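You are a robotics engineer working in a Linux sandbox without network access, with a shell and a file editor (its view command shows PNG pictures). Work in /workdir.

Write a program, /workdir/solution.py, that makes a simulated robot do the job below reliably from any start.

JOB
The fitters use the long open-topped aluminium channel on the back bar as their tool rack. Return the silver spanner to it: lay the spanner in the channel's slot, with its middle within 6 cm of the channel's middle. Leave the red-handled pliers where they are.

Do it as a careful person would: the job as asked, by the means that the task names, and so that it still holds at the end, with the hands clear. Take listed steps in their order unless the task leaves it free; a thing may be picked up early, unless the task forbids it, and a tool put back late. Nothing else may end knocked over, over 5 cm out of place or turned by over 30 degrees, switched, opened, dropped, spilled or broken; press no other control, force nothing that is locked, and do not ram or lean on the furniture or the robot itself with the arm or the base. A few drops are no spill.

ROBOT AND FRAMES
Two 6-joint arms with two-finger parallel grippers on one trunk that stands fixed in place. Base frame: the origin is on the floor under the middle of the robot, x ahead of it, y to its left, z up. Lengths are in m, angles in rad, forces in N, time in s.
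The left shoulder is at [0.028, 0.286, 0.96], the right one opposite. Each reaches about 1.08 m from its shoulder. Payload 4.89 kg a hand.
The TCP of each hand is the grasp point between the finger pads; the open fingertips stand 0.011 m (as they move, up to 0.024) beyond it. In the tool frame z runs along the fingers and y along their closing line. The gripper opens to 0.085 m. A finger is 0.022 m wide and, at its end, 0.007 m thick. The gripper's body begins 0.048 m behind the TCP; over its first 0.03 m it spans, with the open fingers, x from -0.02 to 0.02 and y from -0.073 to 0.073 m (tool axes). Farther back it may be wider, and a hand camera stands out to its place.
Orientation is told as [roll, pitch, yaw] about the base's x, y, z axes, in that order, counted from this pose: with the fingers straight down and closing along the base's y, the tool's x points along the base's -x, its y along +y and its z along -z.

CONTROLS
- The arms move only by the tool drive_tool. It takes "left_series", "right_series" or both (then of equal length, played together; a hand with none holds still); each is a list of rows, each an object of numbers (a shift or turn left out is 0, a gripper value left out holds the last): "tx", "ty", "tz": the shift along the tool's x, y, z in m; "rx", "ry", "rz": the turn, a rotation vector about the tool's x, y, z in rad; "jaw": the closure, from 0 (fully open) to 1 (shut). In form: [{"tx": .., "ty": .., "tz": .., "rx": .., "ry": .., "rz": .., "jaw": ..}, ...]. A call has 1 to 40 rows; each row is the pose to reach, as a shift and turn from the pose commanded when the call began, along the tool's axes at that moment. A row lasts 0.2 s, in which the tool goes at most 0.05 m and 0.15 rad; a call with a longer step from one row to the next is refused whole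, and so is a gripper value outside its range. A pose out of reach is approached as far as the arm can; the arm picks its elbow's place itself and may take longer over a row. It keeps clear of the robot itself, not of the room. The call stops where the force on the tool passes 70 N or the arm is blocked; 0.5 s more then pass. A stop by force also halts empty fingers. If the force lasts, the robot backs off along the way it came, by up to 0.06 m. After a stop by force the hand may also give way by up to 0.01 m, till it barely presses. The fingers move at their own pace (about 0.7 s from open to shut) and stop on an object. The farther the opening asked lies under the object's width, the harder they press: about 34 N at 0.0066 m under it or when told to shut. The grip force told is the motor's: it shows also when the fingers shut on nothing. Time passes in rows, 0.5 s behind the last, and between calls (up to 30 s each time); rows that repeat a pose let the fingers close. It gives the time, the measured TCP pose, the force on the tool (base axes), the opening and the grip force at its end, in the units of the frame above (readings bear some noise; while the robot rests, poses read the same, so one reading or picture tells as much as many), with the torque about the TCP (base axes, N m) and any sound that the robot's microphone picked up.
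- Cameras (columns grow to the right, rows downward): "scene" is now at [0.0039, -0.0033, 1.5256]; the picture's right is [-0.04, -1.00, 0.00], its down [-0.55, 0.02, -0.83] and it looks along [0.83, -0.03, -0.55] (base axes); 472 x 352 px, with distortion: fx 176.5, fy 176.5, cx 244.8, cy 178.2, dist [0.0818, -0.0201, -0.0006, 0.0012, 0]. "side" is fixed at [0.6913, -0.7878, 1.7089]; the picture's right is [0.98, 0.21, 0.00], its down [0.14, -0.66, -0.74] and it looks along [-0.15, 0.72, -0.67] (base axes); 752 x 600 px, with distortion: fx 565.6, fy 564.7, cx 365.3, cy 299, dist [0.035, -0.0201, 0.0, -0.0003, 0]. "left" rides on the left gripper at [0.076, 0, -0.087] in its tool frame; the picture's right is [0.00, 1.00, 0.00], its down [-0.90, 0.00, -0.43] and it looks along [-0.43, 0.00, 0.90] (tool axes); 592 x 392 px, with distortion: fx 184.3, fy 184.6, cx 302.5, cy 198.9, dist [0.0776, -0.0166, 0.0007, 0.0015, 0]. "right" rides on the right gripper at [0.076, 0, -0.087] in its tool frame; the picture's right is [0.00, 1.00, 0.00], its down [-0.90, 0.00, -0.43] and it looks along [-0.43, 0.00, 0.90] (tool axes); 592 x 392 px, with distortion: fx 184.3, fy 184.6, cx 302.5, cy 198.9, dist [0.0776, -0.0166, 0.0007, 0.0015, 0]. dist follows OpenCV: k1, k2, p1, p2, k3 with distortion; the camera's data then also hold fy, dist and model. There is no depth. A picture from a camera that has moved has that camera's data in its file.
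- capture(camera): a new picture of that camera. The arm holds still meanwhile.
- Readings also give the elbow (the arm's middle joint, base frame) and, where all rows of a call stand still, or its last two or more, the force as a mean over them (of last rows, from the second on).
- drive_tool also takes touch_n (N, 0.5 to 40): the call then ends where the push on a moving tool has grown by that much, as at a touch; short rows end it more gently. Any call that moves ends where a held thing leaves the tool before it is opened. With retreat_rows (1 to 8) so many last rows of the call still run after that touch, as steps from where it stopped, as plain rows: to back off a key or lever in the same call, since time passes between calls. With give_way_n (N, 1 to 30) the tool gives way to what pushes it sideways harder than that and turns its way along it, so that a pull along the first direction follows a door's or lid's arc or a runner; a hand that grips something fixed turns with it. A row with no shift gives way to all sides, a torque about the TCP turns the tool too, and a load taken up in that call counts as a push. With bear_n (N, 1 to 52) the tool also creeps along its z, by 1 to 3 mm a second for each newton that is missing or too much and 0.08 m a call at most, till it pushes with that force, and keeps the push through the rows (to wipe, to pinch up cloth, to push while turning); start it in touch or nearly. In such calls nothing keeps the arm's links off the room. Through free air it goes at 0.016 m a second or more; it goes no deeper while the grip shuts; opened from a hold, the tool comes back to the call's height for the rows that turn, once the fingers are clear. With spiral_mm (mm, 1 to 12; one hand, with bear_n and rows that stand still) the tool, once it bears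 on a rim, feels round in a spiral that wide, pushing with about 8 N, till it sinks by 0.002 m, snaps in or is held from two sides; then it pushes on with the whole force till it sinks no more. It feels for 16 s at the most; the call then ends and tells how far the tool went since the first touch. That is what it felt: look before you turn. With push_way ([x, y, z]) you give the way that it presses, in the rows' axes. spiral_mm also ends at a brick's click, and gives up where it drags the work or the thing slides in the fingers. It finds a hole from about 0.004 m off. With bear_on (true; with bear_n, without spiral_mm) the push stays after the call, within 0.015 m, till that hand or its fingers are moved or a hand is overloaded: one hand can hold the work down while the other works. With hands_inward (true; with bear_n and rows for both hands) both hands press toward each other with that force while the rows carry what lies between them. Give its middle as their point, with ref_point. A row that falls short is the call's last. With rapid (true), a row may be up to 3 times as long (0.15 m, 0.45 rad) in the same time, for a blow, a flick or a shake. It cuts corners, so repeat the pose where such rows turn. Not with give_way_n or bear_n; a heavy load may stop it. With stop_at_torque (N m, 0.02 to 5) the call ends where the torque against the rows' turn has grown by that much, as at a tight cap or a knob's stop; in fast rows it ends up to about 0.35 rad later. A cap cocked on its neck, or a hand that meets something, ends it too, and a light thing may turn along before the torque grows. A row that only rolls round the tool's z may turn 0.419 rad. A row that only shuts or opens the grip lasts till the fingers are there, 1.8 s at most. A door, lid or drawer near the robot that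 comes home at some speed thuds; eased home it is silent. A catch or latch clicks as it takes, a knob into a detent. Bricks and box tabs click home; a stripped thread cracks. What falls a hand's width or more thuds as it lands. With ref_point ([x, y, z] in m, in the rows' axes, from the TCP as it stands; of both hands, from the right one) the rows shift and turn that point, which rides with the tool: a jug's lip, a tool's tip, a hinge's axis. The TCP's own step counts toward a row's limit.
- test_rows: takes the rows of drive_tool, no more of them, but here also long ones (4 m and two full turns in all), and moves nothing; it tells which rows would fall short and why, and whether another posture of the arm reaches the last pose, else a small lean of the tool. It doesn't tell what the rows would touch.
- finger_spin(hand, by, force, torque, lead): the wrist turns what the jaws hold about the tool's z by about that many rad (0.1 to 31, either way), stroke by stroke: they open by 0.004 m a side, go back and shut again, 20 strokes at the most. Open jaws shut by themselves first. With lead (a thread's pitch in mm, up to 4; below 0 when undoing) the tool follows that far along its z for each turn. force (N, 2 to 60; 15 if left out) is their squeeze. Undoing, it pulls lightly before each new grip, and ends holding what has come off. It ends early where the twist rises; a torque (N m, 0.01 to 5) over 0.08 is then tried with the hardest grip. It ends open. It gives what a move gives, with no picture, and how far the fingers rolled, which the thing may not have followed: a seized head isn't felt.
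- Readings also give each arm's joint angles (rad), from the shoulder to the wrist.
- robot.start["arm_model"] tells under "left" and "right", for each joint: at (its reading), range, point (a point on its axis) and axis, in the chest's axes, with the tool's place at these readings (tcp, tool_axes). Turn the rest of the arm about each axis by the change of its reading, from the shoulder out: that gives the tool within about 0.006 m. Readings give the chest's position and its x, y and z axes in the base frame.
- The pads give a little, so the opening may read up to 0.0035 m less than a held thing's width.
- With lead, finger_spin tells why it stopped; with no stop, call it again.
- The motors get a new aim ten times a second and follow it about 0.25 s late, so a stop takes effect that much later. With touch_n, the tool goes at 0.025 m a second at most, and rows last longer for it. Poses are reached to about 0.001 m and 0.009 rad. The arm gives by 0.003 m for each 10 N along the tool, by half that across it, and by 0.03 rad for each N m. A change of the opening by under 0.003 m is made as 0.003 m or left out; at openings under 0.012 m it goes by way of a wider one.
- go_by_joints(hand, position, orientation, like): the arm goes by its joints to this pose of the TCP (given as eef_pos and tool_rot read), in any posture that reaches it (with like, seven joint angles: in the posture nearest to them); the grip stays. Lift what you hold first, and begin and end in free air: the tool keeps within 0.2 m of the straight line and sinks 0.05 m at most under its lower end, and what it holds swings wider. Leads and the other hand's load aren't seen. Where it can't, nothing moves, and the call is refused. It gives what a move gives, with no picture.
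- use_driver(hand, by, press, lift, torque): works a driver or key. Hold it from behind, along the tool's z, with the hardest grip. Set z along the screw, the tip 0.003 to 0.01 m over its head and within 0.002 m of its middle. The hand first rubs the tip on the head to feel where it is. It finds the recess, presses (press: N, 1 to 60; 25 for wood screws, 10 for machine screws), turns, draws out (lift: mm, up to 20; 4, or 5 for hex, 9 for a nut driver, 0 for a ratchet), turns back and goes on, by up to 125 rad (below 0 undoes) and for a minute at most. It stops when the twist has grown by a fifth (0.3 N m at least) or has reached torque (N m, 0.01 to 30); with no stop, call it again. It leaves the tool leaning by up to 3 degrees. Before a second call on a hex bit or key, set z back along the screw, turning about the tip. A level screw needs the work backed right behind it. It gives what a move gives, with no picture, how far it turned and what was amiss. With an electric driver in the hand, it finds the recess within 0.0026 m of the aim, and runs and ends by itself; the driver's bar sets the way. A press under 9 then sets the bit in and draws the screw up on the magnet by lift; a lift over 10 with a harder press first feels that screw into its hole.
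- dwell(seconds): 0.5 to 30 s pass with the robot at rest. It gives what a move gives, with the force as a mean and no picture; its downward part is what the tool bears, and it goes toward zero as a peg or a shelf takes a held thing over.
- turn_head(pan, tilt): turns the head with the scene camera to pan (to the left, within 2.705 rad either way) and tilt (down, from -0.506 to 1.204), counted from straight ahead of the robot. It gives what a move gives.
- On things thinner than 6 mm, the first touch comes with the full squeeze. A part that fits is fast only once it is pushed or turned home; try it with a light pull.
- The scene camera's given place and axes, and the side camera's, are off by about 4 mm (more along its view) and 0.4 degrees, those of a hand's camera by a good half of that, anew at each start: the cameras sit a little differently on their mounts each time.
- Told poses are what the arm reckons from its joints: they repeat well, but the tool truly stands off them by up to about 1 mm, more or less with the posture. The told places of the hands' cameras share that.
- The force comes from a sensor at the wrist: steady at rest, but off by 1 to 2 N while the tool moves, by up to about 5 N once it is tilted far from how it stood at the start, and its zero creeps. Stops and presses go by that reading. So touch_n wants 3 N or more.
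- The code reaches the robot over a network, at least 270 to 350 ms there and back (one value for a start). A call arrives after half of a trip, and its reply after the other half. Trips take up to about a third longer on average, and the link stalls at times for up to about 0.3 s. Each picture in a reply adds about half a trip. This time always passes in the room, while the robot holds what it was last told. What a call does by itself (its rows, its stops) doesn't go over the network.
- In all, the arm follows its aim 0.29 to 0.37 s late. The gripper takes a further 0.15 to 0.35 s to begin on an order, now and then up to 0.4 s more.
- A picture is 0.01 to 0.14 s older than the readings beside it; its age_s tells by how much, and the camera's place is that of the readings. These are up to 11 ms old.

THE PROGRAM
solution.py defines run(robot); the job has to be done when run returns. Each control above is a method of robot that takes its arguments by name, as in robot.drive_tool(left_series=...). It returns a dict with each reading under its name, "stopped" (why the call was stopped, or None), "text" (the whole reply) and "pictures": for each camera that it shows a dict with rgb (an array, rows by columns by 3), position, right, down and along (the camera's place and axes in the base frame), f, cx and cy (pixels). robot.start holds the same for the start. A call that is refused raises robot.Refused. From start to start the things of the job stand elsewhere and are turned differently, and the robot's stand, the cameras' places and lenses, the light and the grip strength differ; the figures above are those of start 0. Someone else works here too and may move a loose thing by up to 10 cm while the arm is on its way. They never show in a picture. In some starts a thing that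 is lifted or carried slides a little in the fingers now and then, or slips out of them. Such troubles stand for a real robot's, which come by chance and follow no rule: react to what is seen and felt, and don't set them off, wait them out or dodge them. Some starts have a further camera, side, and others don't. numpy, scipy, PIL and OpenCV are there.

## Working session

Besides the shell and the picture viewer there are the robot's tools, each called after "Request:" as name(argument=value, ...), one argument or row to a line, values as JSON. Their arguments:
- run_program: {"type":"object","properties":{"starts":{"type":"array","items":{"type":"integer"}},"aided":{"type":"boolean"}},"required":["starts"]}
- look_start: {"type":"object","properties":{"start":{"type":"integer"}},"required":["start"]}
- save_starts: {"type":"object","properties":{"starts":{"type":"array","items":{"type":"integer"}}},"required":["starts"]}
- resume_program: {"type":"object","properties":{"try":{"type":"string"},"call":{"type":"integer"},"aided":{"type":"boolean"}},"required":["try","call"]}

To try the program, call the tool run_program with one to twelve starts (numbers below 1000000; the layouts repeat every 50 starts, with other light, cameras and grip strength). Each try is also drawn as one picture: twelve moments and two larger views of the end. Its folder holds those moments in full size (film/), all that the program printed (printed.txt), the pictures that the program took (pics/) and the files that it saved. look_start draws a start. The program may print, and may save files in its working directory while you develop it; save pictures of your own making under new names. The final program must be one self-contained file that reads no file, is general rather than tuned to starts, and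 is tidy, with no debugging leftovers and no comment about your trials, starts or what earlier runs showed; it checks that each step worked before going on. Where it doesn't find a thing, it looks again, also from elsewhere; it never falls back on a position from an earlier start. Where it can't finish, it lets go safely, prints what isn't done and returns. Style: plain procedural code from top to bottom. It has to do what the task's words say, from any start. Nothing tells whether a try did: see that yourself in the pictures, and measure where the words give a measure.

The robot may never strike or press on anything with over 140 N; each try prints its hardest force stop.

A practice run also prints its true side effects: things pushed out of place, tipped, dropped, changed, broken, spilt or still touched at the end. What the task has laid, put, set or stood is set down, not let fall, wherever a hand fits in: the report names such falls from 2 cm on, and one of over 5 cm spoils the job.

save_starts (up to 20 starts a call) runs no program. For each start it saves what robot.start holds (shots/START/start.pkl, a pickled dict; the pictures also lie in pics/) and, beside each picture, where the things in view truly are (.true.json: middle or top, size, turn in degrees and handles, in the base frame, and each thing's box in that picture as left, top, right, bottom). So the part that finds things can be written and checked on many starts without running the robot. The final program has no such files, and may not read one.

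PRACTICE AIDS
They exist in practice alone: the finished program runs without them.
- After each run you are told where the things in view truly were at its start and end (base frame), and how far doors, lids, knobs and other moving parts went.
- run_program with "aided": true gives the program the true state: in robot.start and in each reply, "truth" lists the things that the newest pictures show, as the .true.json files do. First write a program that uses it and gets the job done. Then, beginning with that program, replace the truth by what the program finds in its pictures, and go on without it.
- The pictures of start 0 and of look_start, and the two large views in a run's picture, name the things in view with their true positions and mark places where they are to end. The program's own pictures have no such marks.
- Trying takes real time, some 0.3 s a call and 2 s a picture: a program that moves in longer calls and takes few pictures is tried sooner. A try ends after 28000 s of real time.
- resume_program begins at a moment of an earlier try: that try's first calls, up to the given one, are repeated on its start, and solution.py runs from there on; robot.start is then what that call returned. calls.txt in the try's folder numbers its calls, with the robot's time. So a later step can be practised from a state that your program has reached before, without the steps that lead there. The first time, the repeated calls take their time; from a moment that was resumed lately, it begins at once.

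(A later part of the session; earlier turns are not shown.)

```bash
cd /workdir; sed -n 460,920p solution.py
```

```text
def spanner_guesses(view, centre, reach, count):
    """Level poses at the height of centre at which the outline roughly matches, with their scores."""
    cell, pad = 0.002, 46
    span = steps(reach + pad * cell, cell / 2)
    grid = level_grid(centre, 0, span, span)
    shade, seen = from_above(view, grid)
    field = blur(edge_field(shade, cv2.erode(seen, np.ones((3, 3), np.uint8)), 0.025), 1.5)[::2, ::2]
    layers = [field @ np.float32([np.cos(angle), -np.sin(angle)]) for angle in np.arange(16) * np.pi / 8]
    grid = grid[::2, ::2][pad:-pad, pad:-pad]
    size = len(grid)
    best, best_yaw = np.full((size, size), -1.0), np.zeros((size, size))
    for yaw in np.radians(np.arange(0, 360, 3)):
        first, second = SPANNER_EDGES @ Rotation.from_euler("z", yaw).as_matrix().T
        directions = np.int32(np.round(np.arctan2(*(second - first).T[1::-1]) * 16 / np.pi)) % 16
        rows, columns = np.int32(np.round((first + second).T[:2] / 2 / cell)) + pad
        parts = np.zeros((5, size, size), np.float32)
        for part, direction, i, j in zip(SPANNER_PART, directions, rows, columns):
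            parts[part] += layers[direction][i:i + size, j:j + size]
        score = blend(parts * PART_WEIGHTS.max(1)[:, None, None])
        best_yaw[score > best] = yaw
        best = np.maximum(best, score)
    guesses = []
    for _ in range(count):
        i, j = np.unravel_index(best.argmax(), best.shape)
        guesses.append((np.r_[grid[i, j], best_yaw[i, j], 0, 0], best[i, j]))
        best[max(i - 8, 0):i + 9, max(j - 8, 0):j + 9] = -1
    return guesses


def find_spanner(job, view, centre, reach, heights):
    """Fitted poses and their scores, best first, for a spanner at one of these heights, either face up."""
    guesses = [guess for height in heights for guess in spanner_guesses(view, at_height(job, centre, height), reach, 4)]
    spread = [0.004, 0.004, 0.004, 0.04, 0.06 * (len(heights) > 1), 0]
    fits = [fit_spanner(view, pose + [0, 0, 0, 0, 0, roll], spread)
            for pose, _ in sorted(guesses, key=lambda guess: -guess[1])[:4] for roll in (0, np.pi)]
    return sorted(fits, key=lambda fit: -fit[1])


def find_standing(job, view, place):
    """Pose and score of a spanner on its edge by the channel: a thin bar that, unlike the walls, has two ends."""
    cell, piece, border = 0.001, 33, 130
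    along, across = steps(0.26, cell), steps(0.08, cell)
    grid = level_grid(on_channel(job, place, 0, STANDING_HEIGHT), job.angle, along, across)
    shade, seen = from_above(view, grid)
    seen = cv2.erode(seen, np.ones((3, 3), np.uint8)) * (np.abs(place + along[:, None]) < CHANNEL_LENGTH / 2 - 0.03)
    edges = cv2.blur(np.clip(edge_field(shade, seen, 0.04)[..., 0], 0, None), (3, 9))
    walls = np.float32(np.percentile(edges + 1 - seen, 20, axis=0, keepdims=True))
    edges = np.clip(edges - cv2.dilate(walls, np.ones((1, 3), np.uint8)), 0, None)
    columns, rows = np.meshgrid(np.arange(len(across)), np.arange(len(along)))
    fits = []
    for turn in steps(0.2, 0.01):
        pieces = cv2.blur(sample(edges, np.dstack([columns + turn * along[:, None] / cell, rows])), (3, piece))
        parts = np.array([np.roll(pieces, index * piece, 0)[border:-border] for index in range(-2, 3)])
        score = (parts.mean(0) + parts.min(0)) / 2
        i, j = np.unravel_index(score.argmax(), score.shape)
        middle = grid[border + i, j] + turn * along[border + i] * heading(job.angle + np.pi / 2)
        fits.append((np.r_[middle, job.angle + turn, 0, np.pi / 2], score[i, j]))
    return max(fits, key=lambda fit: fit[1])


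# ---------------------------------------------------------------- the steps of the job

def survey(job):
    """Looks over the counter with both hands, from further places if need be, until the channel is found."""
    for ahead, aside in ((0.52, 0.0), (0.62, 0.0), (0.44, 0.0), (0.56, 0.12), (0.56, -0.12)):
        if job.hand:
            rise(job, job.hand, LOOK_HEIGHT)
        order = sorted(HANDS, key=lambda hand: hand != job.hand)
        job.hand = None
        views = {hand: [] for hand in HANDS}
        for spacing in (0.30, 0.16):
            for hand in order:
                tip = np.array([ahead, aside + spacing * HANDS[hand], 1.25])
                move(job, hand, tip, 0.0, np.array([0, -0.17, 0]), FULL_OPENING)
            for hand in order:
                views[hand].append(take_view(job, hand))
        if not job.calibration:
            tops = {hand: counter_height(*views[hand]) for hand in HANDS}
            if None in tops.values() or abs(tops["left"] - tops["right"]) > 0.025:
                continue
            job.top = np.mean(list(tops.values()))
            job.calibration = {hand: (np.mean([camera_offset(view) for view in views[hand]]), tops[hand])
                               for hand in HANDS}
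        job.views = [corrected(job, hand, view) for hand in HANDS for view in views[hand]]
        found = find_channel(job.views, job.top)
        if found:
            job.middle, job.angle = found[0] * [1, 1, 0], found[1]
            return True
    return False


def places_to_search(job):
    """Likely spanner poses in the survey's pictures, then a sweep of the counter about the channel."""
    fits = []
    for view in job.views:
        for pose, score in find_spanner(job, view, view["position"] + [0.2, 0, 0], 0.3, [SHANK_HEIGHT]):
            on_line = abs(channel_coordinates(job, pose[:3])[1]) < 0.04
            fits.append((pose, score - 0.1 * on_line))
    places = []
    for pose, score in sorted(fits, key=lambda fit: -fit[1]):
        if score > 0.25 and all(np.linalg.norm(pose[:3] - other[:3]) > 0.08 for other in places):
            places.append(pose)
    sweep = [np.r_[on_channel(job, along, across, SHANK_HEIGHT), job.angle, 0, 0]
             for across in (0.02, 0.2) for along in (0, 0.18, 0.36, -0.18, -0.36)]
    return places[:3] + sweep


def choose_hand(job, place):
    """The hand to take the spanner from a place, and whether it can also bring it to the slot."""
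    take = {hand: arm_posture(job, hand, at_height(job, place, 0))[1] for hand in HANDS}
    bring = {hand: arm_posture(job, hand, on_channel(job, 0, 0, CARRY_HEIGHT))[1] for hand in HANDS}
    bringers = [hand for hand in HANDS if bring[hand] <= max(FULL_STRETCH + 0.017, min(bring.values()))]
    able = [hand for hand in bringers if take[hand] <= max(FULL_STRETCH + 0.007, min(take.values()))]
    if able:
        return min(able, key=lambda hand: (hand != job.hand, max(take[hand], bring[hand]))), True
    return min(take, key=take.get), False


def grip_yaw(job, hand, spanner):
    """The hand's yaw along the spanner, with the camera over the jaw if the wrist allows."""
    if abs(wrist_turn(job, hand, spanner[:3], spanner[3] + np.pi)) < 2.75:
        return spanner[3] + np.pi
    return spanner[3]


def look_over(job, guess):
    """Brings the better placed hand over a guessed pose; gives that hand and its view."""
    hand = choose_hand(job, guess)[0]
    work_with(job, hand)
    rise(job, hand, CARRY_HEIGHT)
    move(job, hand, at_height(job, guess, LOOK_HEIGHT), grip_yaw(job, hand, guess), opening=FULL_OPENING)
    return hand, look(job, hand)


def inspect(job, guess):
    """Follows up a guess with close looks until the spanner lies under the hand; gives its pose or None."""
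    for _ in range(5):
        hand, view = look_over(job, guess)
        spanner, score = find_spanner(job, view, guess, 0.15, [SHANK_HEIGHT, 0.016, 0.028])[0]
        settled = np.linalg.norm(spanner[:2] - guess[:2]) < 0.025 and abs(wrap(spanner[3] - guess[3])) < 0.3
        if settled and score > 0.35 and choose_hand(job, spanner)[0] == hand:
            by_channel = (np.abs(channel_coordinates(job, spanner[:3]))[:2] < [0.3, 0.07]).all()
            return spanner if not by_channel or refit_channel(job, view, spanner) else None
        if score < (0.35 if settled else 0.24):
            return None
        guess = spanner
    return None


def channel_height_at(job, points):
    along, across, _ = np.abs(channel_coordinates(job, points)).T
    heights = np.select([across < SLOT_HALF - 0.002, across < CHANNEL_HALF + 0.002], [CHANNEL_FLOOR, CHANNEL_HEIGHT], 0)
    return heights * (along < CHANNEL_LENGTH / 2 + 0.015)


def plan_grip(job, spanner):
    """A place along the shank and an opening at which the fingers get down beside it, or None."""
    plans = []
    for place in steps(0.05, 0.005):
        point = on_spanner(spanner, [place, 0, 0])
        for opening in (GRIP_OPENING, 0.021):
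            floor = 0
            for thickness, relief in ((PAD_THICKNESS, 0), (BACK_THICKNESS, BACK_STEP)):
                span = steps(opening / 2 + thickness, 0.0005)
                footprint = level_grid(point, spanner[3], steps(FINGER_HALF, 0.001), span)
                floor = max(floor, channel_height_at(job, footprint.reshape(-1, 3)).max() - relief)
            shortfall = floor - max(point[2] - job.top - SHANK_HEIGHT, 0)
            failures = sum(np.linalg.norm((point - other)[:2]) < 0.022 and opening >= width
                           for other, width in job.failed_grips)
            if shortfall < 0.005:
                plans.append((abs(place) - opening + 10 * max(shortfall, 0) + 0.1 * failures, place, opening))
    return min(plans)[1:] if plans else None


def touch_down(job, hand, along, across):
    """Lowers the shut fingertips, closing along the channel, at a place by it; gives the height at which they touch."""
    point = on_channel(job, along, across, CARRY_HEIGHT)
    yaw = min(job.angle - np.pi / 2, job.angle + np.pi / 2, key=lambda yaw: abs(wrist_turn(job, hand, point, yaw)))
    move(job, hand, at_height(job, point, LOOK_HEIGHT), yaw, opening=0)
    move(job, hand, point + 0.01 * UP, yaw, step=0.02)
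    lower(job, hand, 0)
    return hand_pose(job, hand).tip[2] - job.top


def lies_in_slot(job, hand, spanner):
    """Whether the spanner lies between the walls and under the rims. A doubtful height is corrected by touch."""
    ends = channel_coordinates(job, on_spanner(spanner, JAW_AND_RING))
    if (np.abs(ends[:, :2]) > [CHANNEL_LENGTH / 2, 0.010]).any():
        return False
    if ends[:, 2].max() < 0.016:
        return True
    along, _, seen = ends.mean(0) + 0.75 * (ends[ends[:, 2].argmax()] - ends.mean(0))
    felt = touch_down(job, hand, along, 0) - SHANK_HEIGHT
    rise(job, hand, LOOK_HEIGHT)
    spanner[2] += felt - seen
    return felt < 0.014


def drag_sideways(job, hand, spanner):
    """Draws the shank away from the channel's wall under the shut fingertips; False if they do not feel it."""
    along, across, _ = channel_coordinates(job, spanner[:3])
    if abs(across) < CHANNEL_HALF:
        start, way, floor = 0.004, -0.008, CHANNEL_FLOOR
    else:
        start, way, floor = max(abs(across), CHANNEL_HALF + FINGER_HALF + 0.005), 0.04, 0
    if not 0.002 < touch_down(job, hand, along, np.sign(across) * start) - floor < CHANNEL_HEIGHT - 0.003:
        return False
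    now = hand_pose(job, hand)
    move(job, hand, now.tip + np.sign(across) * way * channel_axes(job)[1], lean=now.lean, step=0.004, bear_n=DRAG_N)
    return True


def tip_over(job):
    """Looks along the channel for the spanner standing on its edge, and draws it flat; False if it is not there."""
    last = channel_coordinates(job, job.last_seen[:3])[0]
    for place in np.clip(last + np.array([0, 0.1, -0.1]), -0.25, 0.25):
        guess = np.r_[on_channel(job, place, 0.02, STANDING_HEIGHT), job.angle, 0, np.pi / 2]
        hand, view = look_over(job, guess)
        if refit_channel(job, view, guess):
            spanner, score = find_standing(job, view, place)
            if score > 0.3 and drag_sideways(job, hand, spanner):
                job.last_seen = spanner
                return True
    return False


def locate_spanner(job):
    """The spanner's pose from a close look: where it was last known, else wherever a search leads."""
    if job.last_seen is not None:
        for attempt in range(4):
            spanner = inspect(job, job.last_seen)
            if spanner is not None:
                return spanner
            if attempt == 3 or not tip_over(job):
                break
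        if not survey(job):
            return None
    for guess in places_to_search(job):
        spanner = inspect(job, guess)
        if spanner is not None:
            return spanner
    return None


def push_to_middle(job, hand, spanner):
    """Pushes the spanner along the slot from its outer end."""
    along = channel_coordinates(job, spanner[:3])[0]
    side = np.sign(along)
    if touch_down(job, hand, along + side * (SPANNER_HALF + 0.02), 0) < CHANNEL_FLOOR + 0.003:
        now = hand_pose(job, hand)
        move(job, hand, now.tip + 0.002 * UP, lean=now.lean)
        goal = on_channel(job, side * (SPANNER_HALF + PAD_THICKNESS), 0, now.tip[2] - job.top + 0.002)
        move(job, hand, goal, step=0.004, touch_n=TOUCH_N)
        job.last_seen[:2] = job.middle[:2]


def pick_up(job, hand, spanner, place, opening):
    """Grips the shank, checking up to the last that it lies between the fingers, and lifts it to carrying height."""
    yaw = grip_yaw(job, hand, spanner)
    spread = [0.006, 0.006, 0.004, 0.05, 0.03, 0]
    point = on_spanner(spanner, [place, SHANK_OFFSET, 0])
    for _ in range(3):
        move(job, hand, point + (CARRY_HEIGHT - SHANK_HEIGHT) * UP, yaw, opening=opening, step=0.02)
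        spanner, score = fit_spanner(look(job, hand), spanner, spread)
        if score < 0.25:
            return False
        yaw += wrap(2 * (spanner[3] - yaw)) / 2
        point = on_spanner(spanner, [place, SHANK_OFFSET, 0])
        now = hand_pose(job, hand)
        if (np.abs((point - now.tip) @ now.axes)[:2] < [0.008, 0.003]).all():
            break

    shank = on_spanner(spanner, np.outer(steps(SPANNER_HALF, 0.002), [1, 0, 0]))
    on_counter = not channel_height_at(job, shank).any()
    move(job, hand, point + 0.025 * UP, yaw, lean_to_reach(job, hand, point), step=0.01, touch_n=TOUCH_N)
    touched = lower(job, hand, -0.014 if on_counter else point[2] - job.top - 0.007)
    now = hand_pose(job, hand)
    spanner, score = fit_spanner(look(job, hand), spanner, spread)
    off_centre = (on_spanner(spanner, [place, SHANK_OFFSET, 0]) - now.tip) @ now.axes[:, 1]
    if score > 0.18 and abs(off_centre) < opening / 2 - 0.004 and now.tip[2] < point[2] + SHANK_HEIGHT + 0.001:
        set_opening(job, hand, 0)
    if not is_holding(job, hand):
        job.failed_grips.append((point, opening))
        set_opening(job, hand, opening)
        return False

    lift = CARRY_HEIGHT + SHANK_HEIGHT - (shank[:, 2].min() - job.top)
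    if on_counter and touched and abs(now.tip[2] - job.top) < 0.008:
        job.top, lift, spanner[4] = now.tip[2], CARRY_HEIGHT, 0
    spanner[:3] += now.tip + SHANK_HEIGHT * UP - on_spanner(spanner, [place, SHANK_OFFSET, 0])
    note_grip(job, hand, spanner)
    move(job, hand, now.tip + lift * UP, step=0.01)
    return is_holding(job, hand)


def note_grip(job, hand, spanner):
    now = hand_pose(job, hand)
    job.grip = SimpleNamespace(middle=(spanner[:3] - now.tip) @ now.axes, axes=now.axes.T @ spanner_axes(spanner))


def held_pose(job, hand):
    """The pose of the spanner as it last sat in the fingers."""
    now = hand_pose(job, hand)
    angles = Rotation.from_matrix(now.axes @ job.grip.axes).as_euler("xyz")
    return np.r_[now.tip + now.axes @ job.grip.middle, angles[::-1]]


def see_held(job, hand, view):
    """Measures how the spanner sits in the fingers; None if it is not seen there."""
    view = {**view, "free": np.ones_like(view["free"])}
    expected = held_pose(job, hand)
    fits = [fit_spanner(view, expected + [0, 0, 0, 0, 0, roll], [0.005, 0.005, 0.004, 0.03, 0.06, 0])
            for roll in (0, np.pi)]
    if all(score < 0.4 for _, score in fits):
        guesses = [expected + np.r_[slide * heading(expected[3]), 0, pitch, 0]
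                   for slide in (-0.015, 0, 0.015) for pitch in (-0.2, 0, 0.2)]
        fits += [fit_spanner(view, guess, [0.008, 0.008, 0.005, 0.03, 0.12, 0]) for guess in guesses]
    spanner, score = max(fits, key=lambda fit: fit[1])
    if score < 0.3:
        return None
    # One camera cannot tell a slight tilt from a change of distance, so only a clear tilt is believed.
    if abs(spanner[4] - expected[4]) < 0.13:
        spanner[[2, 4]] = expected[[2, 4]]
    spanner = fit_spanner(view, spanner, [0.003, 0.003, 0.003, 0.015, 0, 0])[0]
    note_grip(job, hand, spanner)
    return spanner


def carry(job, hand, goal, step):
    """Brings the spanner, level and parallel to the channel, over a point; False if it slipped out."""
    axis = job.grip.axes[:, 0] * np.sign(job.grip.axes[0, 0])
    now = hand_pose(job, hand)
    options = []
    for direction in (job.angle, job.angle + np.pi):
        yaw = direction + np.pi + np.arctan2(axis[1], axis[0])
        levelling = -np.arcsin(axis[2]) * heading(direction + np.pi / 2)
        lean = lean_to_reach(job, hand, at_height(job, goal, CARRY_HEIGHT), heading(job.angle), levelling)
        tip = at_height(job, goal - tool_axes(yaw, lean) @ job.grip.middle, CARRY_HEIGHT)
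        turn = wrist_turn(job, hand, tip, yaw)
        cost = abs(turn - wrist_turn(job, hand, now.tip, now.yaw)) + 10 * (abs(turn) > 2.85)
        options.append((cost, tip, yaw, lean))
    _, tip, yaw, lean = min(options, key=lambda option: option[0])
    move(job, hand, tip, yaw, lean, step=step)
    job.last_seen = held_pose(job, hand)
    return is_holding(job, hand)


def bare_spot(job):
    """A place beside the channel where the survey saw nothing lying and that both hands reach."""
    spots = []
    for across in (LANE, LANE + 0.05):
        for along in steps(0.4, 0.025):
            spot = on_channel(job, along, across, 0)
            grid = level_grid(spot, job.angle, steps(0.11, 0.003), steps(0.033, 0.003))
            details = [np.abs(detail).max() for detail, seen in (grain(view, grid) for view in job.views) if seen.all()]
            stretch = max(arm_posture(job, hand, spot + CARRY_HEIGHT * UP)[1] for hand in HANDS)
            clutter = max(np.median(details) - 0.1, 0) if details else 1
            spots.append((10 * clutter + 20 * max(stretch - FULL_STRETCH, 0) + abs(along) + across, spot))
    return min(spots, key=lambda spot: spot[0])[1]


def let_go(job, hand):
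    """Sets down whatever the hand still holds, right where it is."""
    if is_holding(job, hand):
        lower(job, hand, -0.01)
        set_opening(job, hand, GRIP_OPENING)


def slot_misses(job, hand):
    """How far the held spanner's jaw and ring are from the slot's centre line, both seen in one picture."""
    view = look(job, hand)
    spanner = see_held(job, hand, view)
    # Too little of the channel shows past the spanner to tell its direction anew.
    if spanner is None or not refit_channel(job, view, spanner, (0,), turning=False):
        return None
    return np.abs(channel_coordinates(job, on_spanner(spanner, JAW_AND_RING))[:, 1])


def lay_in_slot(job, hand):
    """Carries the spanner to the slot, lines it up by sight and lets go once it is inside; else keeps hold of it."""
    if not carry(job, hand, on_channel(job, 0, LANE, 0), 0.025):
        return
    view = look(job, hand)
    spanner = see_held(job, hand, view)
    askew = abs(job.grip.axes[2, 0]) > 0.17 or abs(job.grip.middle[0]) > 0.032
    if spanner is None or askew or not refit_channel(job, view, spanner, sorted(steps(0.12, 0.02), key=abs), least=0.7):
        return

    for attempt in range(8):
        misses = slot_misses(job, hand) if carry(job, hand, on_channel(job, 0, 0, 0), 0.02) else None
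        if misses is None:
            return
        if (misses > np.array([0.0010, 0.0020]) + 0.0003 * attempt).any():
            continue
        lower(job, hand, CHANNEL_HEIGHT - BACK_STEP - 0.006)
        misses = slot_misses(job, hand) if is_holding(job, hand) else None
        depth = CHANNEL_HEIGHT - (hand_pose(job, hand).tip[2] - job.top)
        if misses is not None and (misses < [0.0026, 0.005]).all() and depth > 0.0025:
            set_opening(job, hand, RELEASE_OPENING)
        rise(job, hand, CARRY_HEIGHT)
        if not is_holding(job, hand):
            return


def return_spanner(job):
    """Works until the spanner is seen in the middle of the slot. Gives None, or what is not done."""
    for attempt in range(24):
        if attempt % 4 == 0 and not survey(job):
            return "the channel was not found"
        spanner = job.last_seen = locate_spanner(job)
        if spanner is None:
            return "the spanner was not found"
        hand = job.hand

        if lies_in_slot(job, hand, spanner):
            if abs(channel_coordinates(job, spanner[:3])[0]) > MIDDLE_TOLERANCE:
                push_to_middle(job, hand, spanner)
                continue
            if not survey(job):
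                return "the spanner is in the slot, but its place there could not be checked"
            distance = np.linalg.norm(spanner[:2] - job.middle[:2])
            if distance < MIDDLE_TOLERANCE:
                print(f"Done: the spanner lies in the slot, {distance * 100:.1f} cm from the channel's middle.")
                return None
            continue

        grip = plan_grip(job, spanner)
        if grip is None:
            drag_sideways(job, hand, spanner)
        elif pick_up(job, hand, spanner, *grip):
            if choose_hand(job, spanner)[1]:
                lay_in_slot(job, hand)
            # Still held means out of this hand's reach or badly gripped: it is set down and taken afresh.
            if is_holding(job, hand) and carry(job, hand, bare_spot(job), 0.025):
                let_go(job, hand)
    return "the spanner could not be laid in the middle of the slot"


def run(robot):
    job = SimpleNamespace(robot=robot, readings=dict(robot.start), hand=None, top=None, calibration=None, views=[],
                          middle=None, angle=None, last_seen=None, grip=None, failed_grips=[])
    try:
        problem = return_spanner(job)
    except robot.Refused as refusal:
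        problem = f"the robot refused a step ({refusal})"
    if problem:
        print(f"Not done: {problem}.")
        if job.hand:
            let_go(job, job.hand)
            rise(job, job.hand, PARK_HEIGHT)
```

Request:
run_program(
  starts=[20,21,22,23,24,25,26,27,28,29,30,31],
  aided=false,
)

```text
start 20: the program ran to its end; ended at 112 s after 59 calls; force stops 0; side effects: none; picture: runs/019_start20/film.png
truly, at the start (base frame, m): spanner middle [0.524, 0.207, 1.034], turned -112.0 degrees; aluminium channel middle [0.675, -0.11, 1.042], turned 8.0 degrees; pliers middle [0.518, -0.299, 1.038], turned 90.0 degrees; face mask middle [0.692, 0.413, 1.031], its own corners [[0.611, 0.352, 1.031], [0.783, 0.376, 1.031], [0.774, 0.47, 1.031], [0.602, 0.445, 1.032]], 100% lying open
truly, at the end (base frame, m): spanner middle [0.676, -0.11, 1.037], turned -82.0 degrees; aluminium channel middle [0.675, -0.11, 1.042], turned 8.0 degrees; pliers middle [0.518, -0.299, 1.038], turned 90.0 degrees; face mask middle [0.692, 0.413, 1.031], its own corners [[0.611, 0.352, 1.031], [0.783, 0.376, 1.031], [0.774, 0.47, 1.031], [0.602, 0.445, 1.032]], 100% lying open
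The spanner slipped out of the fingers; looking for it again.
The spanner slipped out of the fingers; looking for it again.
Done: the spanner lies in the slot, 0.2 cm from the channel's middle.

start 21: the program ran to its end; ended at 80 s after 42 calls; force stops 0; side effects: none; picture: runs/019_start21/film.png
truly, at the start (base frame, m): spanner middle [0.542, 0.152, 1.034], turned 85.0 degrees; aluminium channel middle [0.675, -0.11, 1.042], turned 8.0 degrees; pliers middle [0.518, -0.299, 1.038], turned 90.0 degrees; face mask middle [0.692, 0.413, 1.031], its own corners [[0.611, 0.352, 1.031], [0.783, 0.376, 1.031], [0.774, 0.47, 1.031], [0.602, 0.445, 1.032]], 100% lying open
truly, at the end (base frame, m): spanner middle [0.675, -0.107, 1.037], turned 99.0 degrees; aluminium channel middle [0.676, -0.11, 1.042], turned 8.0 degrees; pliers middle [0.518, -0.299, 1.038], turned 90.0 degrees; face mask middle [0.692, 0.413, 1.031], its own corners [[0.611, 0.352, 1.031], [0.783, 0.376, 1.031], [0.774, 0.47, 1.031], [0.602, 0.445, 1.032]], 100% lying open
Done: the spanner lies in the slot, 0.1 cm from the channel's middle.

start 22: the program ran to its end; ended at 75 s after 37 calls; force stops 0; side effects: none; picture: runs/019_start22/film.png
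truly, at the start (base frame, m): spanner middle [0.487, 0.25, 1.034], turned -21.0 degrees; aluminium channel middle [0.675, -0.11, 1.042], turned 8.0 degrees; pliers middle [0.518, -0.299, 1.038], turned 90.0 degrees
truly, at the end (base frame, m): spanner middle [0.676, -0.108, 1.037], turned -81.0 degrees; aluminium channel middle [0.675, -0.11, 1.042], turned 8.0 degrees; pliers middle [0.518, -0.299, 1.038], turned 90.0 degrees; face mask middle [0.692, 0.413, 1.031], its own corners [[0.611, 0.352, 1.031], [0.783, 0.376, 1.031], [0.774, 0.47, 1.031], [0.602, 0.445, 1.032]], 100% lying open
Done: the spanner lies in the slot, 0.4 cm from the channel's middle.

start 23: the program ran to its end; ended at 109 s after 56 calls; force stops 0; side effects: none; picture: runs/019_start23/film.png
truly, at the start (base frame, m): spanner middle [0.508, 0.215, 1.034], turned -140.0 degrees; aluminium channel middle [0.725, -0.06, 1.042], turned 8.0 degrees; pliers middle [0.568, -0.249, 1.038], turned 90.0 degrees
truly, at the end (base frame, m): spanner middle [0.728, -0.059, 1.037], turned -84.0 degrees; aluminium channel middle [0.725, -0.06, 1.042], turned 8.0 degrees; pliers middle [0.568, -0.249, 1.038], turned 90.0 degrees
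The spanner slipped out of the fingers; looking for it again.
Done: the spanner lies in the slot, 0.8 cm from the channel's middle.

start 24: the program ran to its end; ended at 120 s after 55 calls; force stops 0; side effects: none; picture: runs/019_start24/film.png
truly, at the start (base frame, m): spanner middle [0.687, 0.191, 1.034], turned 17.0 degrees; aluminium channel middle [0.875, -0.21, 1.042], turned 8.0 degrees; pliers middle [0.718, -0.399, 1.038], turned 90.0 degrees
truly, at the end (base frame, m): spanner middle [0.877, -0.205, 1.037], turned 99.0 degrees; aluminium channel middle [0.875, -0.21, 1.042], turned 8.0 degrees; pliers middle [0.718, -0.399, 1.038], turned 90.0 degrees
Done: the spanner lies in the slot, 0.6 cm from the channel's middle.

start 25: the program ran to its end; ended at 94 s after 48 calls; force stops 0; side effects: none; picture: runs/019_start25/film.png
truly, at the start (base frame, m): spanner middle [0.494, 0.074, 1.034], turned -128.0 degrees; aluminium channel middle [0.675, -0.11, 1.042], turned 8.0 degrees; pliers middle [0.518, -0.299, 1.038], turned 90.0 degrees
truly, at the end (base frame, m): spanner middle [0.678, -0.11, 1.037], turned -85.0 degrees; aluminium channel middle [0.675, -0.11, 1.042], turned 8.0 degrees; pliers middle [0.518, -0.299, 1.038], turned 90.0 degrees; face mask middle [0.692, 0.413, 1.031], its own corners [[0.611, 0.352, 1.031], [0.783, 0.376, 1.031], [0.774, 0.47, 1.031], [0.602, 0.445, 1.032]], 100% lying open
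Done: the spanner lies in the slot, 0.2 cm from the channel's middle.

start 26: the program ran to its end; ended at 76 s after 39 calls; force stops 0; side effects: none; picture: runs/019_start26/film.png
truly, at the start (base frame, m): spanner middle [0.47, 0.011, 1.034], turned 48.0 degrees; aluminium channel middle [0.675, -0.06, 1.042], turned 8.0 degrees; pliers middle [0.518, -0.249, 1.038], turned 90.0 degrees
truly, at the end (base frame, m): spanner middle [0.675, -0.06, 1.037], turned 99.0 degrees; aluminium channel middle [0.676, -0.06, 1.042], turned 8.0 degrees; pliers middle [0.518, -0.249, 1.038], turned 90.0 degrees; face mask middle [0.692, 0.463, 1.031], its own corners [[0.611, 0.402, 1.031], [0.783, 0.426, 1.031], [0.774, 0.52, 1.031], [0.602, 0.495, 1.032]], 100% lying open
Done: the spanner lies in the slot, 0.8 cm from the channel's middle.

start 27: the program ran to its end; ended at 79 s after 40 calls; force stops 0; side effects: none; picture: runs/019_start27/film.png
truly, at the start (base frame, m): spanner middle [0.507, 0.031, 1.034], turned 136.0 degrees; aluminium channel middle [0.675, -0.01, 1.042], turned 8.0 degrees; pliers middle [0.518, -0.199, 1.038], turned 90.0 degrees
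truly, at the end (base frame, m): spanner middle [0.674, -0.007, 1.037], turned 99.0 degrees; aluminium channel middle [0.675, -0.01, 1.042], turned 8.0 degrees; pliers middle [0.518, -0.199, 1.038], turned 90.0 degrees
Done: the spanner lies in the slot, 0.2 cm from the channel's middle.

start 28: the program ran to its end; ended at 72 s after 38 calls; force stops 0; side effects: none; picture: runs/019_start28/film.png
truly, at the start (base frame, m): spanner middle [0.594, -0.059, 1.034], turned 77.0 degrees; aluminium channel middle [0.725, -0.16, 1.042], turned 8.0 degrees; pliers middle [0.568, -0.349, 1.038], turned 90.0 degrees
truly, at the end (base frame, m): spanner middle [0.725, -0.157, 1.037], turned 99.0 degrees; aluminium channel middle [0.725, -0.16, 1.042], turned 8.0 degrees; pliers middle [0.568, -0.349, 1.038], turned 90.0 degrees; face mask middle [0.742, 0.363, 1.031], its own corners [[0.661, 0.302, 1.031], [0.833, 0.326, 1.031], [0.824, 0.42, 1.031], [0.652, 0.395, 1.032]], 100% lying open
Done: the spanner lies in the slot, 0.4 cm from the channel's middle.

start 29: the program ran to its end; ended at 92 s after 48 calls; force stops 0; side effects: none; picture: runs/019_start29/film.png
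truly, at the start (base frame, m): spanner middle [0.46, 0.065, 1.034], turned 75.0 degrees; aluminium channel middle [0.675, -0.11, 1.042], turned 8.0 degrees; pliers middle [0.518, -0.299, 1.038], turned 90.0 degrees; face mask middle [0.692, 0.413, 1.031], its own corners [[0.611, 0.352, 1.031], [0.783, 0.376, 1.031], [0.774, 0.47, 1.031], [0.602, 0.445, 1.032]], 100% lying open
truly, at the end (base frame, m): spanner middle [0.674, -0.106, 1.037], turned 98.0 degrees; aluminium channel middle [0.675, -0.11, 1.042], turned 8.0 degrees; pliers middle [0.518, -0.299, 1.038], turned 90.0 degrees; face mask middle [0.692, 0.413, 1.031], its own corners [[0.611, 0.352, 1.031], [0.783, 0.376, 1.031], [0.774, 0.47, 1.031], [0.602, 0.445, 1.032]], 100% lying open
The spanner slipped out of the fingers; looking for it again.
Done: the spanner lies in the slot, 0.2 cm from the channel's middle.

start 30: the program ran to its end; ended at 79 s after 37 calls; force stops 0; side effects: none; picture: runs/019_start30/film.png
truly, at the start (base frame, m): spanner middle [0.498, 0.259, 1.034], turned 57.0 degrees; aluminium channel middle [0.675, -0.16, 1.042], turned 8.0 degrees; face mask middle [0.692, 0.363, 1.031], its own corners [[0.611, 0.302, 1.031], [0.783, 0.326, 1.031], [0.774, 0.42, 1.031], [0.602, 0.395, 1.032]], 100% lying open; pliers middle [0.518, -0.349, 1.038], turned 90.0 degrees
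truly, at the end (base frame, m): spanner middle [0.674, -0.155, 1.037], turned 100.0 degrees; aluminium channel middle [0.675, -0.16, 1.042], turned 8.0 degrees; pliers middle [0.518, -0.349, 1.038], turned 90.0 degrees; face mask middle [0.692, 0.363, 1.031], its own corners [[0.611, 0.302, 1.031], [0.783, 0.326, 1.031], [0.774, 0.42, 1.031], [0.602, 0.395, 1.032]], 100% lying open
Done: the spanner lies in the slot, 0.1 cm from the channel's middle.

start 31: the program ran to its end; ended at 70 s after 38 calls; force stops 0; side effects: none; picture: runs/019_start31/film.png
truly, at the start (base frame, m): spanner middle [0.576, 0.153, 1.034], turned 86.0 degrees; aluminium channel middle [0.725, -0.11, 1.042], turned 8.0 degrees; face mask middle [0.742, 0.413, 1.031], its own corners [[0.661, 0.352, 1.031], [0.833, 0.376, 1.031], [0.824, 0.47, 1.031], [0.652, 0.445, 1.032]], 100% lying open; pliers middle [0.568, -0.299, 1.038], turned 90.0 degrees
truly, at the end (base frame, m): spanner middle [0.725, -0.11, 1.037], turned 99.0 degrees; aluminium channel middle [0.725, -0.11, 1.042], turned 8.0 degrees; pliers middle [0.568, -0.299, 1.038], turned 90.0 degrees; face mask middle [0.742, 0.413, 1.031], its own corners [[0.661, 0.352, 1.031], [0.833, 0.376, 1.031], [0.824, 0.47, 1.031], [0.652, 0.445, 1.032]], 100% lying open
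Done: the spanner lies in the slot, 0.2 cm from the channel's middle.
```

View /workdir/runs/019_start20/film.png

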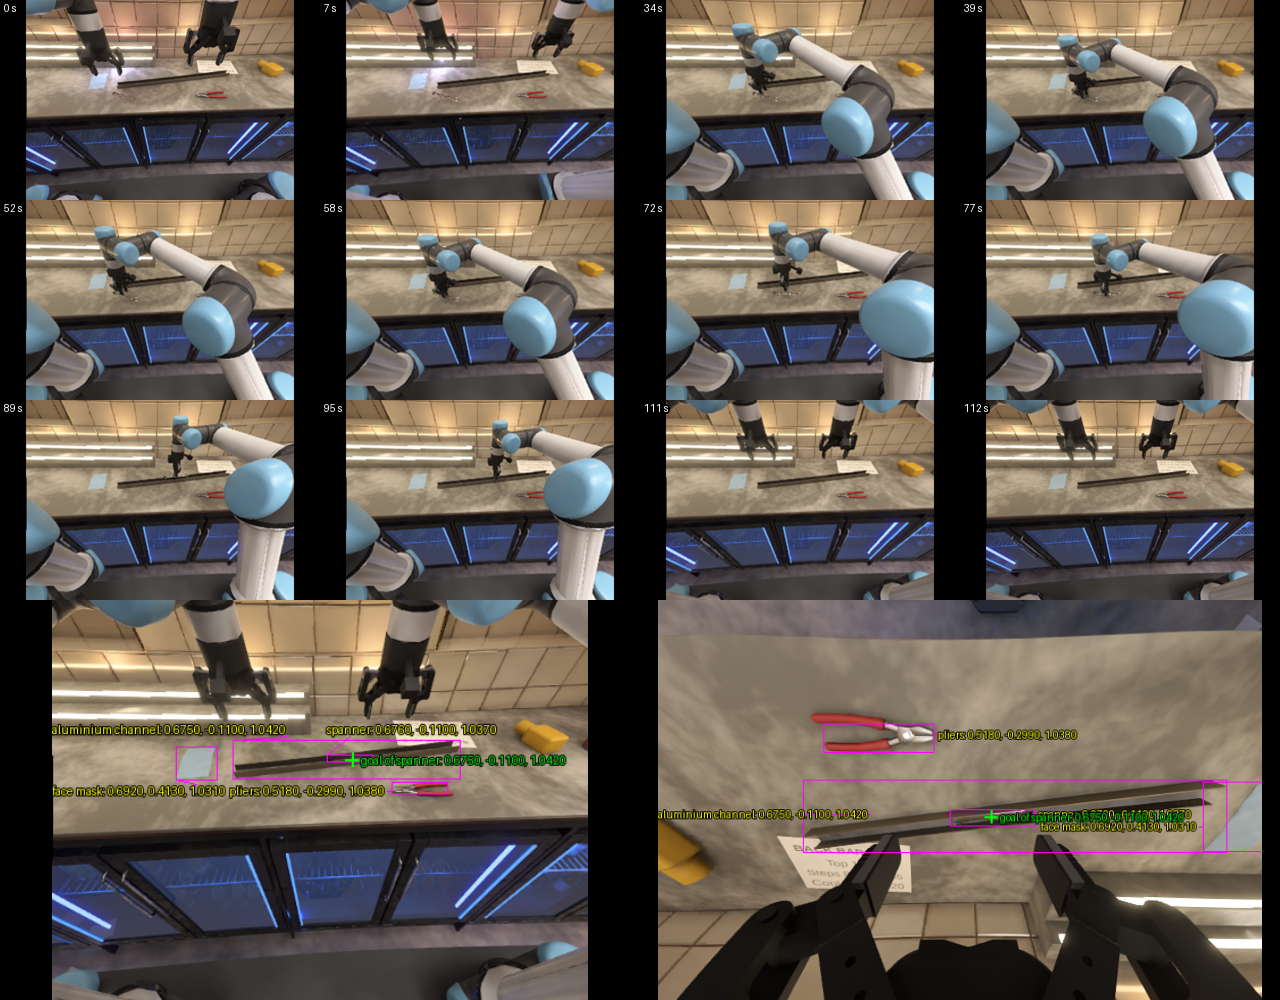

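```bash
cd /workdir; cat runs/019_start20/printed.txt; cat runs/019_start20/calls.txt | cut -c1-200; ls runs/019_start20 runs/019_start20/pics | head -80
```

```text
The spanner slipped out of the fingers; looking for it again.
The spanner slipped out of the fingers; looking for it again.
Done: the spanner lies in the slot, 0.2 cm from the channel's middle.
1 1.7 s drive_tool
2 3.8 s drive_tool
3 4.1 s capture
4 4.6 s capture
5 6.5 s drive_tool
6 8.3 s drive_tool
7 8.6 s capture
8 9.1 s capture
9 25.0 s drive_tool
10 29.2 s drive_tool
11 29.6 s capture
12 34.0 s drive_tool
13 34.4 s capture
14 35.9 s drive_tool
15 39.4 s drive_tool
16 39.7 s capture
17 42.0 s drive_tool
18 43.5 s drive_tool
19 45.5 s drive_tool
20 45.9 s capture
21 49.7 s drive_tool
22 50.0 s capture
23 51.5 s drive_tool
24 54.8 s drive_tool
25 55.1 s capture
26 57.5 s drive_tool
27 59.3 s drive_tool
28 61.9 s drive_tool
29 63.9 s drive_tool
30 64.2 s capture
31 67.0 s drive_tool
32 67.3 s capture
33 71.6 s drive_tool
34 71.9 s capture
35 73.5 s drive_tool
36 76.8 s drive_tool
37 77.1 s capture
38 79.3 s drive_tool
39 81.1 s drive_tool
40 83.8 s drive_tool
41 84.2 s capture
42 86.9 s drive_tool
43 87.2 s capture
44 89.0 s drive_tool
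45 89.3 s capture
46 92.3 s drive_tool
47 92.7 s capture
48 95.0 s drive_tool
49 96.4 s drive_tool
50 98.3 s drive_tool
51 98.7 s capture
52 104.2 s drive_tool
53 106.7 s drive_tool
54 107.1 s capture
55 107.6 s capture
56 109.5 s drive_tool
57 111.2 s drive_tool
58 111.6 s capture
59 112.0 s capture
runs/019_start20:
calls.txt
film
film.png
pics
printed.txt
solution.py

runs/019_start20/pics:
000_left.json
000_left.png
000_right.json
000_right.png
000_scene.json
000_scene.png
000_side.json
000_side.png
003_left.json
003_left.png
004_right.json
004_right.png
008_left.json
008_left.png
009_right.json
009_right.png
013_right.json
013_right.png
016_right.json
016_right.png
020_right.json
020_right.png
025_right.json
025_right.png
027_right.json
027_right.png
031_right.json
031_right.png
038_right.json
038_right.png
040_right.json
040_right.png
043_right.json
043_right.png
047_right.json
047_right.png
052_right.json
052_right.png
054_right.json
054_right.png
057_right.json
057_right.png
059_right.json
059_right.png
064_right.json
064_right.png
068_right.json
068_right.png
069_left.json
069_left.png
073_right.json
073_right.png
074_left.json
074_left.png
```

Request:
run_program(
  starts=[32,33,34,35,36,37,38,39,40,41,42,43],
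  aided=false,
)

```text
start 32: the program ran to its end; ended at 190 s after 95 calls; force stops 0; side effects: none; picture: runs/020_start32/film.png
truly, at the start (base frame, m): spanner middle [0.664, 0.159, 1.034], turned 36.0 degrees; aluminium channel middle [0.875, -0.21, 1.042], turned 8.0 degrees; pliers middle [0.718, -0.399, 1.038], turned 90.0 degrees
truly, at the end (base frame, m): spanner middle [0.877, -0.207, 1.037], turned 99.0 degrees; aluminium channel middle [0.875, -0.21, 1.042], turned 8.0 degrees; pliers middle [0.718, -0.399, 1.038], turned 90.0 degrees
The spanner slipped out of the fingers; looking for it again.
The spanner slipped out of the fingers; looking for it again.
The spanner slipped out of the fingers; looking for it again.
The spanner slipped out of the fingers; looking for it again.
Done: the spanner lies in the slot, 0.3 cm from the channel's middle.

start 33: the program ran to its end; ended at 150 s after 69 calls; force stops 0; side effects: none; picture: runs/020_start33/film.png
truly, at the start (base frame, m): spanner middle [0.464, 0.33, 1.034], turned -19.0 degrees; aluminium channel middle [0.675, -0.06, 1.042], turned 8.0 degrees; pliers middle [0.518, -0.249, 1.038], turned 90.0 degrees
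truly, at the end (base frame, m): spanner middle [0.676, -0.061, 1.037], turned -82.0 degrees; aluminium channel middle [0.675, -0.06, 1.042], turned 8.0 degrees; pliers middle [0.518, -0.249, 1.038], turned 90.0 degrees; face mask middle [0.692, 0.463, 1.031], its own corners [[0.611, 0.402, 1.031], [0.783, 0.426, 1.031], [0.774, 0.52, 1.031], [0.602, 0.495, 1.032]], 100% lying open
Done: the spanner lies in the slot, 0.1 cm from the channel's middle.

start 34: the program ran to its end; ended at 76 s after 36 calls; force stops 0; side effects: none; picture: runs/020_start34/film.png
truly, at the start (base frame, m): spanner middle [0.614, 0.173, 1.034], turned -104.0 degrees; aluminium channel middle [0.825, -0.16, 1.042], turned 8.0 degrees
truly, at the end (base frame, m): spanner middle [0.826, -0.164, 1.037], turned -81.0 degrees; aluminium channel middle [0.825, -0.16, 1.042], turned 8.0 degrees; pliers middle [0.668, -0.349, 1.038], turned 90.0 degrees
Done: the spanner lies in the slot, 0.1 cm from the channel's middle.

start 35: the program ran to its end; ended at 78 s after 36 calls; force stops 0; side effects: none; picture: runs/020_start35/film.png
truly, at the start (base frame, m): spanner middle [0.577, 0.075, 1.034], turned 94.0 degrees; aluminium channel middle [0.725, -0.16, 1.042], turned 8.0 degrees; pliers middle [0.568, -0.349, 1.038], turned 90.0 degrees; face mask middle [0.742, 0.363, 1.031], its own corners [[0.661, 0.302, 1.031], [0.833, 0.326, 1.031], [0.824, 0.42, 1.031], [0.652, 0.395, 1.032]], 100% lying open
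truly, at the end (base frame, m): spanner middle [0.725, -0.163, 1.037], turned 98.0 degrees; aluminium channel middle [0.725, -0.16, 1.042], turned 8.0 degrees; pliers middle [0.568, -0.349, 1.038], turned 90.0 degrees; face mask middle [0.742, 0.363, 1.031], its own corners [[0.661, 0.302, 1.031], [0.833, 0.326, 1.031], [0.824, 0.42, 1.031], [0.652, 0.395, 1.032]], 100% lying open
Done: the spanner lies in the slot, 0.3 cm from the channel's middle.

start 36: the program ran to its end; ended at 76 s after 38 calls; force stops 0; side effects: none; picture: runs/020_start36/film.png
truly, at the start (base frame, m): spanner middle [0.549, -0.089, 1.034], turned 68.0 degrees; aluminium channel middle [0.725, -0.16, 1.042], turned 8.0 degrees; pliers middle [0.568, -0.349, 1.038], turned 90.0 degrees
truly, at the end (base frame, m): spanner middle [0.725, -0.156, 1.037], turned 99.0 degrees; aluminium channel middle [0.725, -0.16, 1.042], turned 8.0 degrees; pliers middle [0.568, -0.349, 1.038], turned 90.0 degrees; face mask middle [0.742, 0.363, 1.031], its own corners [[0.661, 0.302, 1.031], [0.833, 0.326, 1.031], [0.824, 0.42, 1.031], [0.652, 0.395, 1.032]], 100% lying open
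Done: the spanner lies in the slot, 0.4 cm from the channel's middle.

start 37: the program ran to its end; ended at 92 s after 44 calls; force stops 0; side effects: none; picture: runs/020_start37/film.png
truly, at the start (base frame, m): spanner middle [0.491, 0.042, 1.034], turned -43.0 degrees; aluminium channel middle [0.675, -0.01, 1.042], turned 8.0 degrees; pliers middle [0.518, -0.199, 1.038], turned 90.0 degrees
truly, at the end (base frame, m): spanner middle [0.676, -0.01, 1.037], turned -82.0 degrees; aluminium channel middle [0.675, -0.01, 1.042], turned 8.0 degrees; pliers middle [0.518, -0.199, 1.038], turned 90.0 degrees
Done: the spanner lies in the slot, 0.4 cm from the channel's middle.

start 38: the program ran to its end; ended at 79 s after 40 calls; force stops 0; side effects: none; picture: runs/020_start38/film.png
truly, at the start (base frame, m): spanner middle [0.547, 0.05, 1.034], turned -78.0 degrees; aluminium channel middle [0.725, -0.06, 1.042], turned 8.0 degrees; pliers middle [0.568, -0.249, 1.038], turned 90.0 degrees
truly, at the end (base frame, m): spanner middle [0.728, -0.061, 1.037], turned -82.0 degrees; aluminium channel middle [0.726, -0.06, 1.042], turned 8.0 degrees; pliers middle [0.568, -0.249, 1.038], turned 90.0 degrees; face mask middle [0.742, 0.463, 1.031], its own corners [[0.661, 0.402, 1.031], [0.833, 0.426, 1.031], [0.824, 0.52, 1.031], [0.652, 0.495, 1.032]], 100% lying open
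Done: the spanner lies in the slot, 0.2 cm from the channel's middle.

start 39: the program ran to its end; ended at 103 s after 51 calls; force stops 0; side effects: none; picture: runs/020_start39/film.png
truly, at the start (base frame, m): spanner middle [0.546, 0.028, 1.034], turned 24.0 degrees; aluminium channel middle [0.725, -0.11, 1.042], turned 8.0 degrees; pliers middle [0.568, -0.299, 1.038], turned 90.0 degrees; face mask middle [0.742, 0.413, 1.031], its own corners [[0.661, 0.352, 1.031], [0.833, 0.376, 1.031], [0.824, 0.47, 1.031], [0.652, 0.445, 1.032]], 100% lying open
truly, at the end (base frame, m): spanner middle [0.727, -0.11, 1.037], turned 99.0 degrees; aluminium channel middle [0.727, -0.11, 1.042], turned 9.0 degrees; pliers middle [0.568, -0.299, 1.038], turned 90.0 degrees; face mask middle [0.742, 0.413, 1.031], its own corners [[0.661, 0.352, 1.031], [0.833, 0.376, 1.031], [0.824, 0.47, 1.031], [0.652, 0.445, 1.032]], 100% lying open
The spanner slipped out of the fingers; looking for it again.
Done: the spanner lies in the slot, 0.4 cm from the channel's middle.

start 40: the program ran to its end; ended at 74 s after 36 calls; force stops 0; side effects: none; picture: runs/020_start40/film.png
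truly, at the start (base frame, m): spanner middle [0.629, 0.169, 1.034], turned 111.0 degrees; aluminium channel middle [0.825, -0.16, 1.042], turned 8.0 degrees; pliers middle [0.668, -0.349, 1.038], turned 90.0 degrees
truly, at the end (base frame, m): spanner middle [0.828, -0.162, 1.037], turned 99.0 degrees; aluminium channel middle [0.827, -0.16, 1.042], turned 9.0 degrees; pliers middle [0.668, -0.349, 1.038], turned 90.0 degrees
Done: the spanner lies in the slot, 0.3 cm from the channel's middle.

start 41: the program ran to its end; ended at 76 s after 38 calls; force stops 0; side effects: none; picture: runs/020_start41/film.png
truly, at the start (base frame, m): spanner middle [0.596, 0.178, 1.034], turned -128.0 degrees; aluminium channel middle [0.825, -0.16, 1.042], turned 8.0 degrees; face mask middle [0.842, 0.363, 1.031], its own corners [[0.761, 0.302, 1.031], [0.933, 0.326, 1.031], [0.924, 0.42, 1.031], [0.752, 0.395, 1.032]], 100% lying open
truly, at the end (base frame, m): spanner middle [0.826, -0.161, 1.037], turned -81.0 degrees; aluminium channel middle [0.825, -0.16, 1.042], turned 8.0 degrees; pliers middle [0.668, -0.349, 1.038], turned 90.0 degrees
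Done: the spanner lies in the slot, 0.2 cm from the channel's middle.

start 42: the program ran to its end; ended at 75 s after 38 calls; force stops 0; side effects: none; picture: runs/020_start42/film.png
truly, at the start (base frame, m): spanner middle [0.505, -0.114, 1.034], turned -69.0 degrees; aluminium channel middle [0.675, -0.16, 1.042], turned 8.0 degrees; pliers middle [0.518, -0.349, 1.038], turned 90.0 degrees; face mask middle [0.692, 0.363, 1.031], its own corners [[0.611, 0.302, 1.031], [0.783, 0.326, 1.031], [0.774, 0.42, 1.031], [0.602, 0.395, 1.032]], 100% lying open
truly, at the end (base frame, m): spanner middle [0.674, -0.16, 1.037], turned -81.0 degrees; aluminium channel middle [0.674, -0.16, 1.042], turned 8.0 degrees; pliers middle [0.518, -0.349, 1.038], turned 90.0 degrees; face mask middle [0.692, 0.363, 1.031], its own corners [[0.611, 0.302, 1.031], [0.783, 0.326, 1.031], [0.774, 0.42, 1.031], [0.602, 0.395, 1.032]], 100% lying open
Done: the spanner lies in the slot, 0.3 cm from the channel's middle.

start 43: the program ran to its end; ended at 83 s after 43 calls; force stops 0; side effects: none; picture: runs/020_start43/film.png
truly, at the start (base frame, m): spanner middle [0.475, 0.062, 1.034], turned 93.0 degrees; aluminium channel middle [0.725, -0.06, 1.042], turned 8.0 degrees; pliers middle [0.568, -0.249, 1.038], turned 90.0 degrees
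truly, at the end (base frame, m): spanner middle [0.726, -0.059, 1.037], turned 98.0 degrees; aluminium channel middle [0.725, -0.06, 1.042], turned 8.0 degrees; pliers middle [0.568, -0.249, 1.038], turned 90.0 degrees; face mask middle [0.742, 0.463, 1.031], its own corners [[0.661, 0.402, 1.031], [0.833, 0.426, 1.031], [0.824, 0.52, 1.031], [0.652, 0.495, 1.032]], 100% lying open
Done: the spanner lies in the slot, 0.4 cm from the channel's middle.
```

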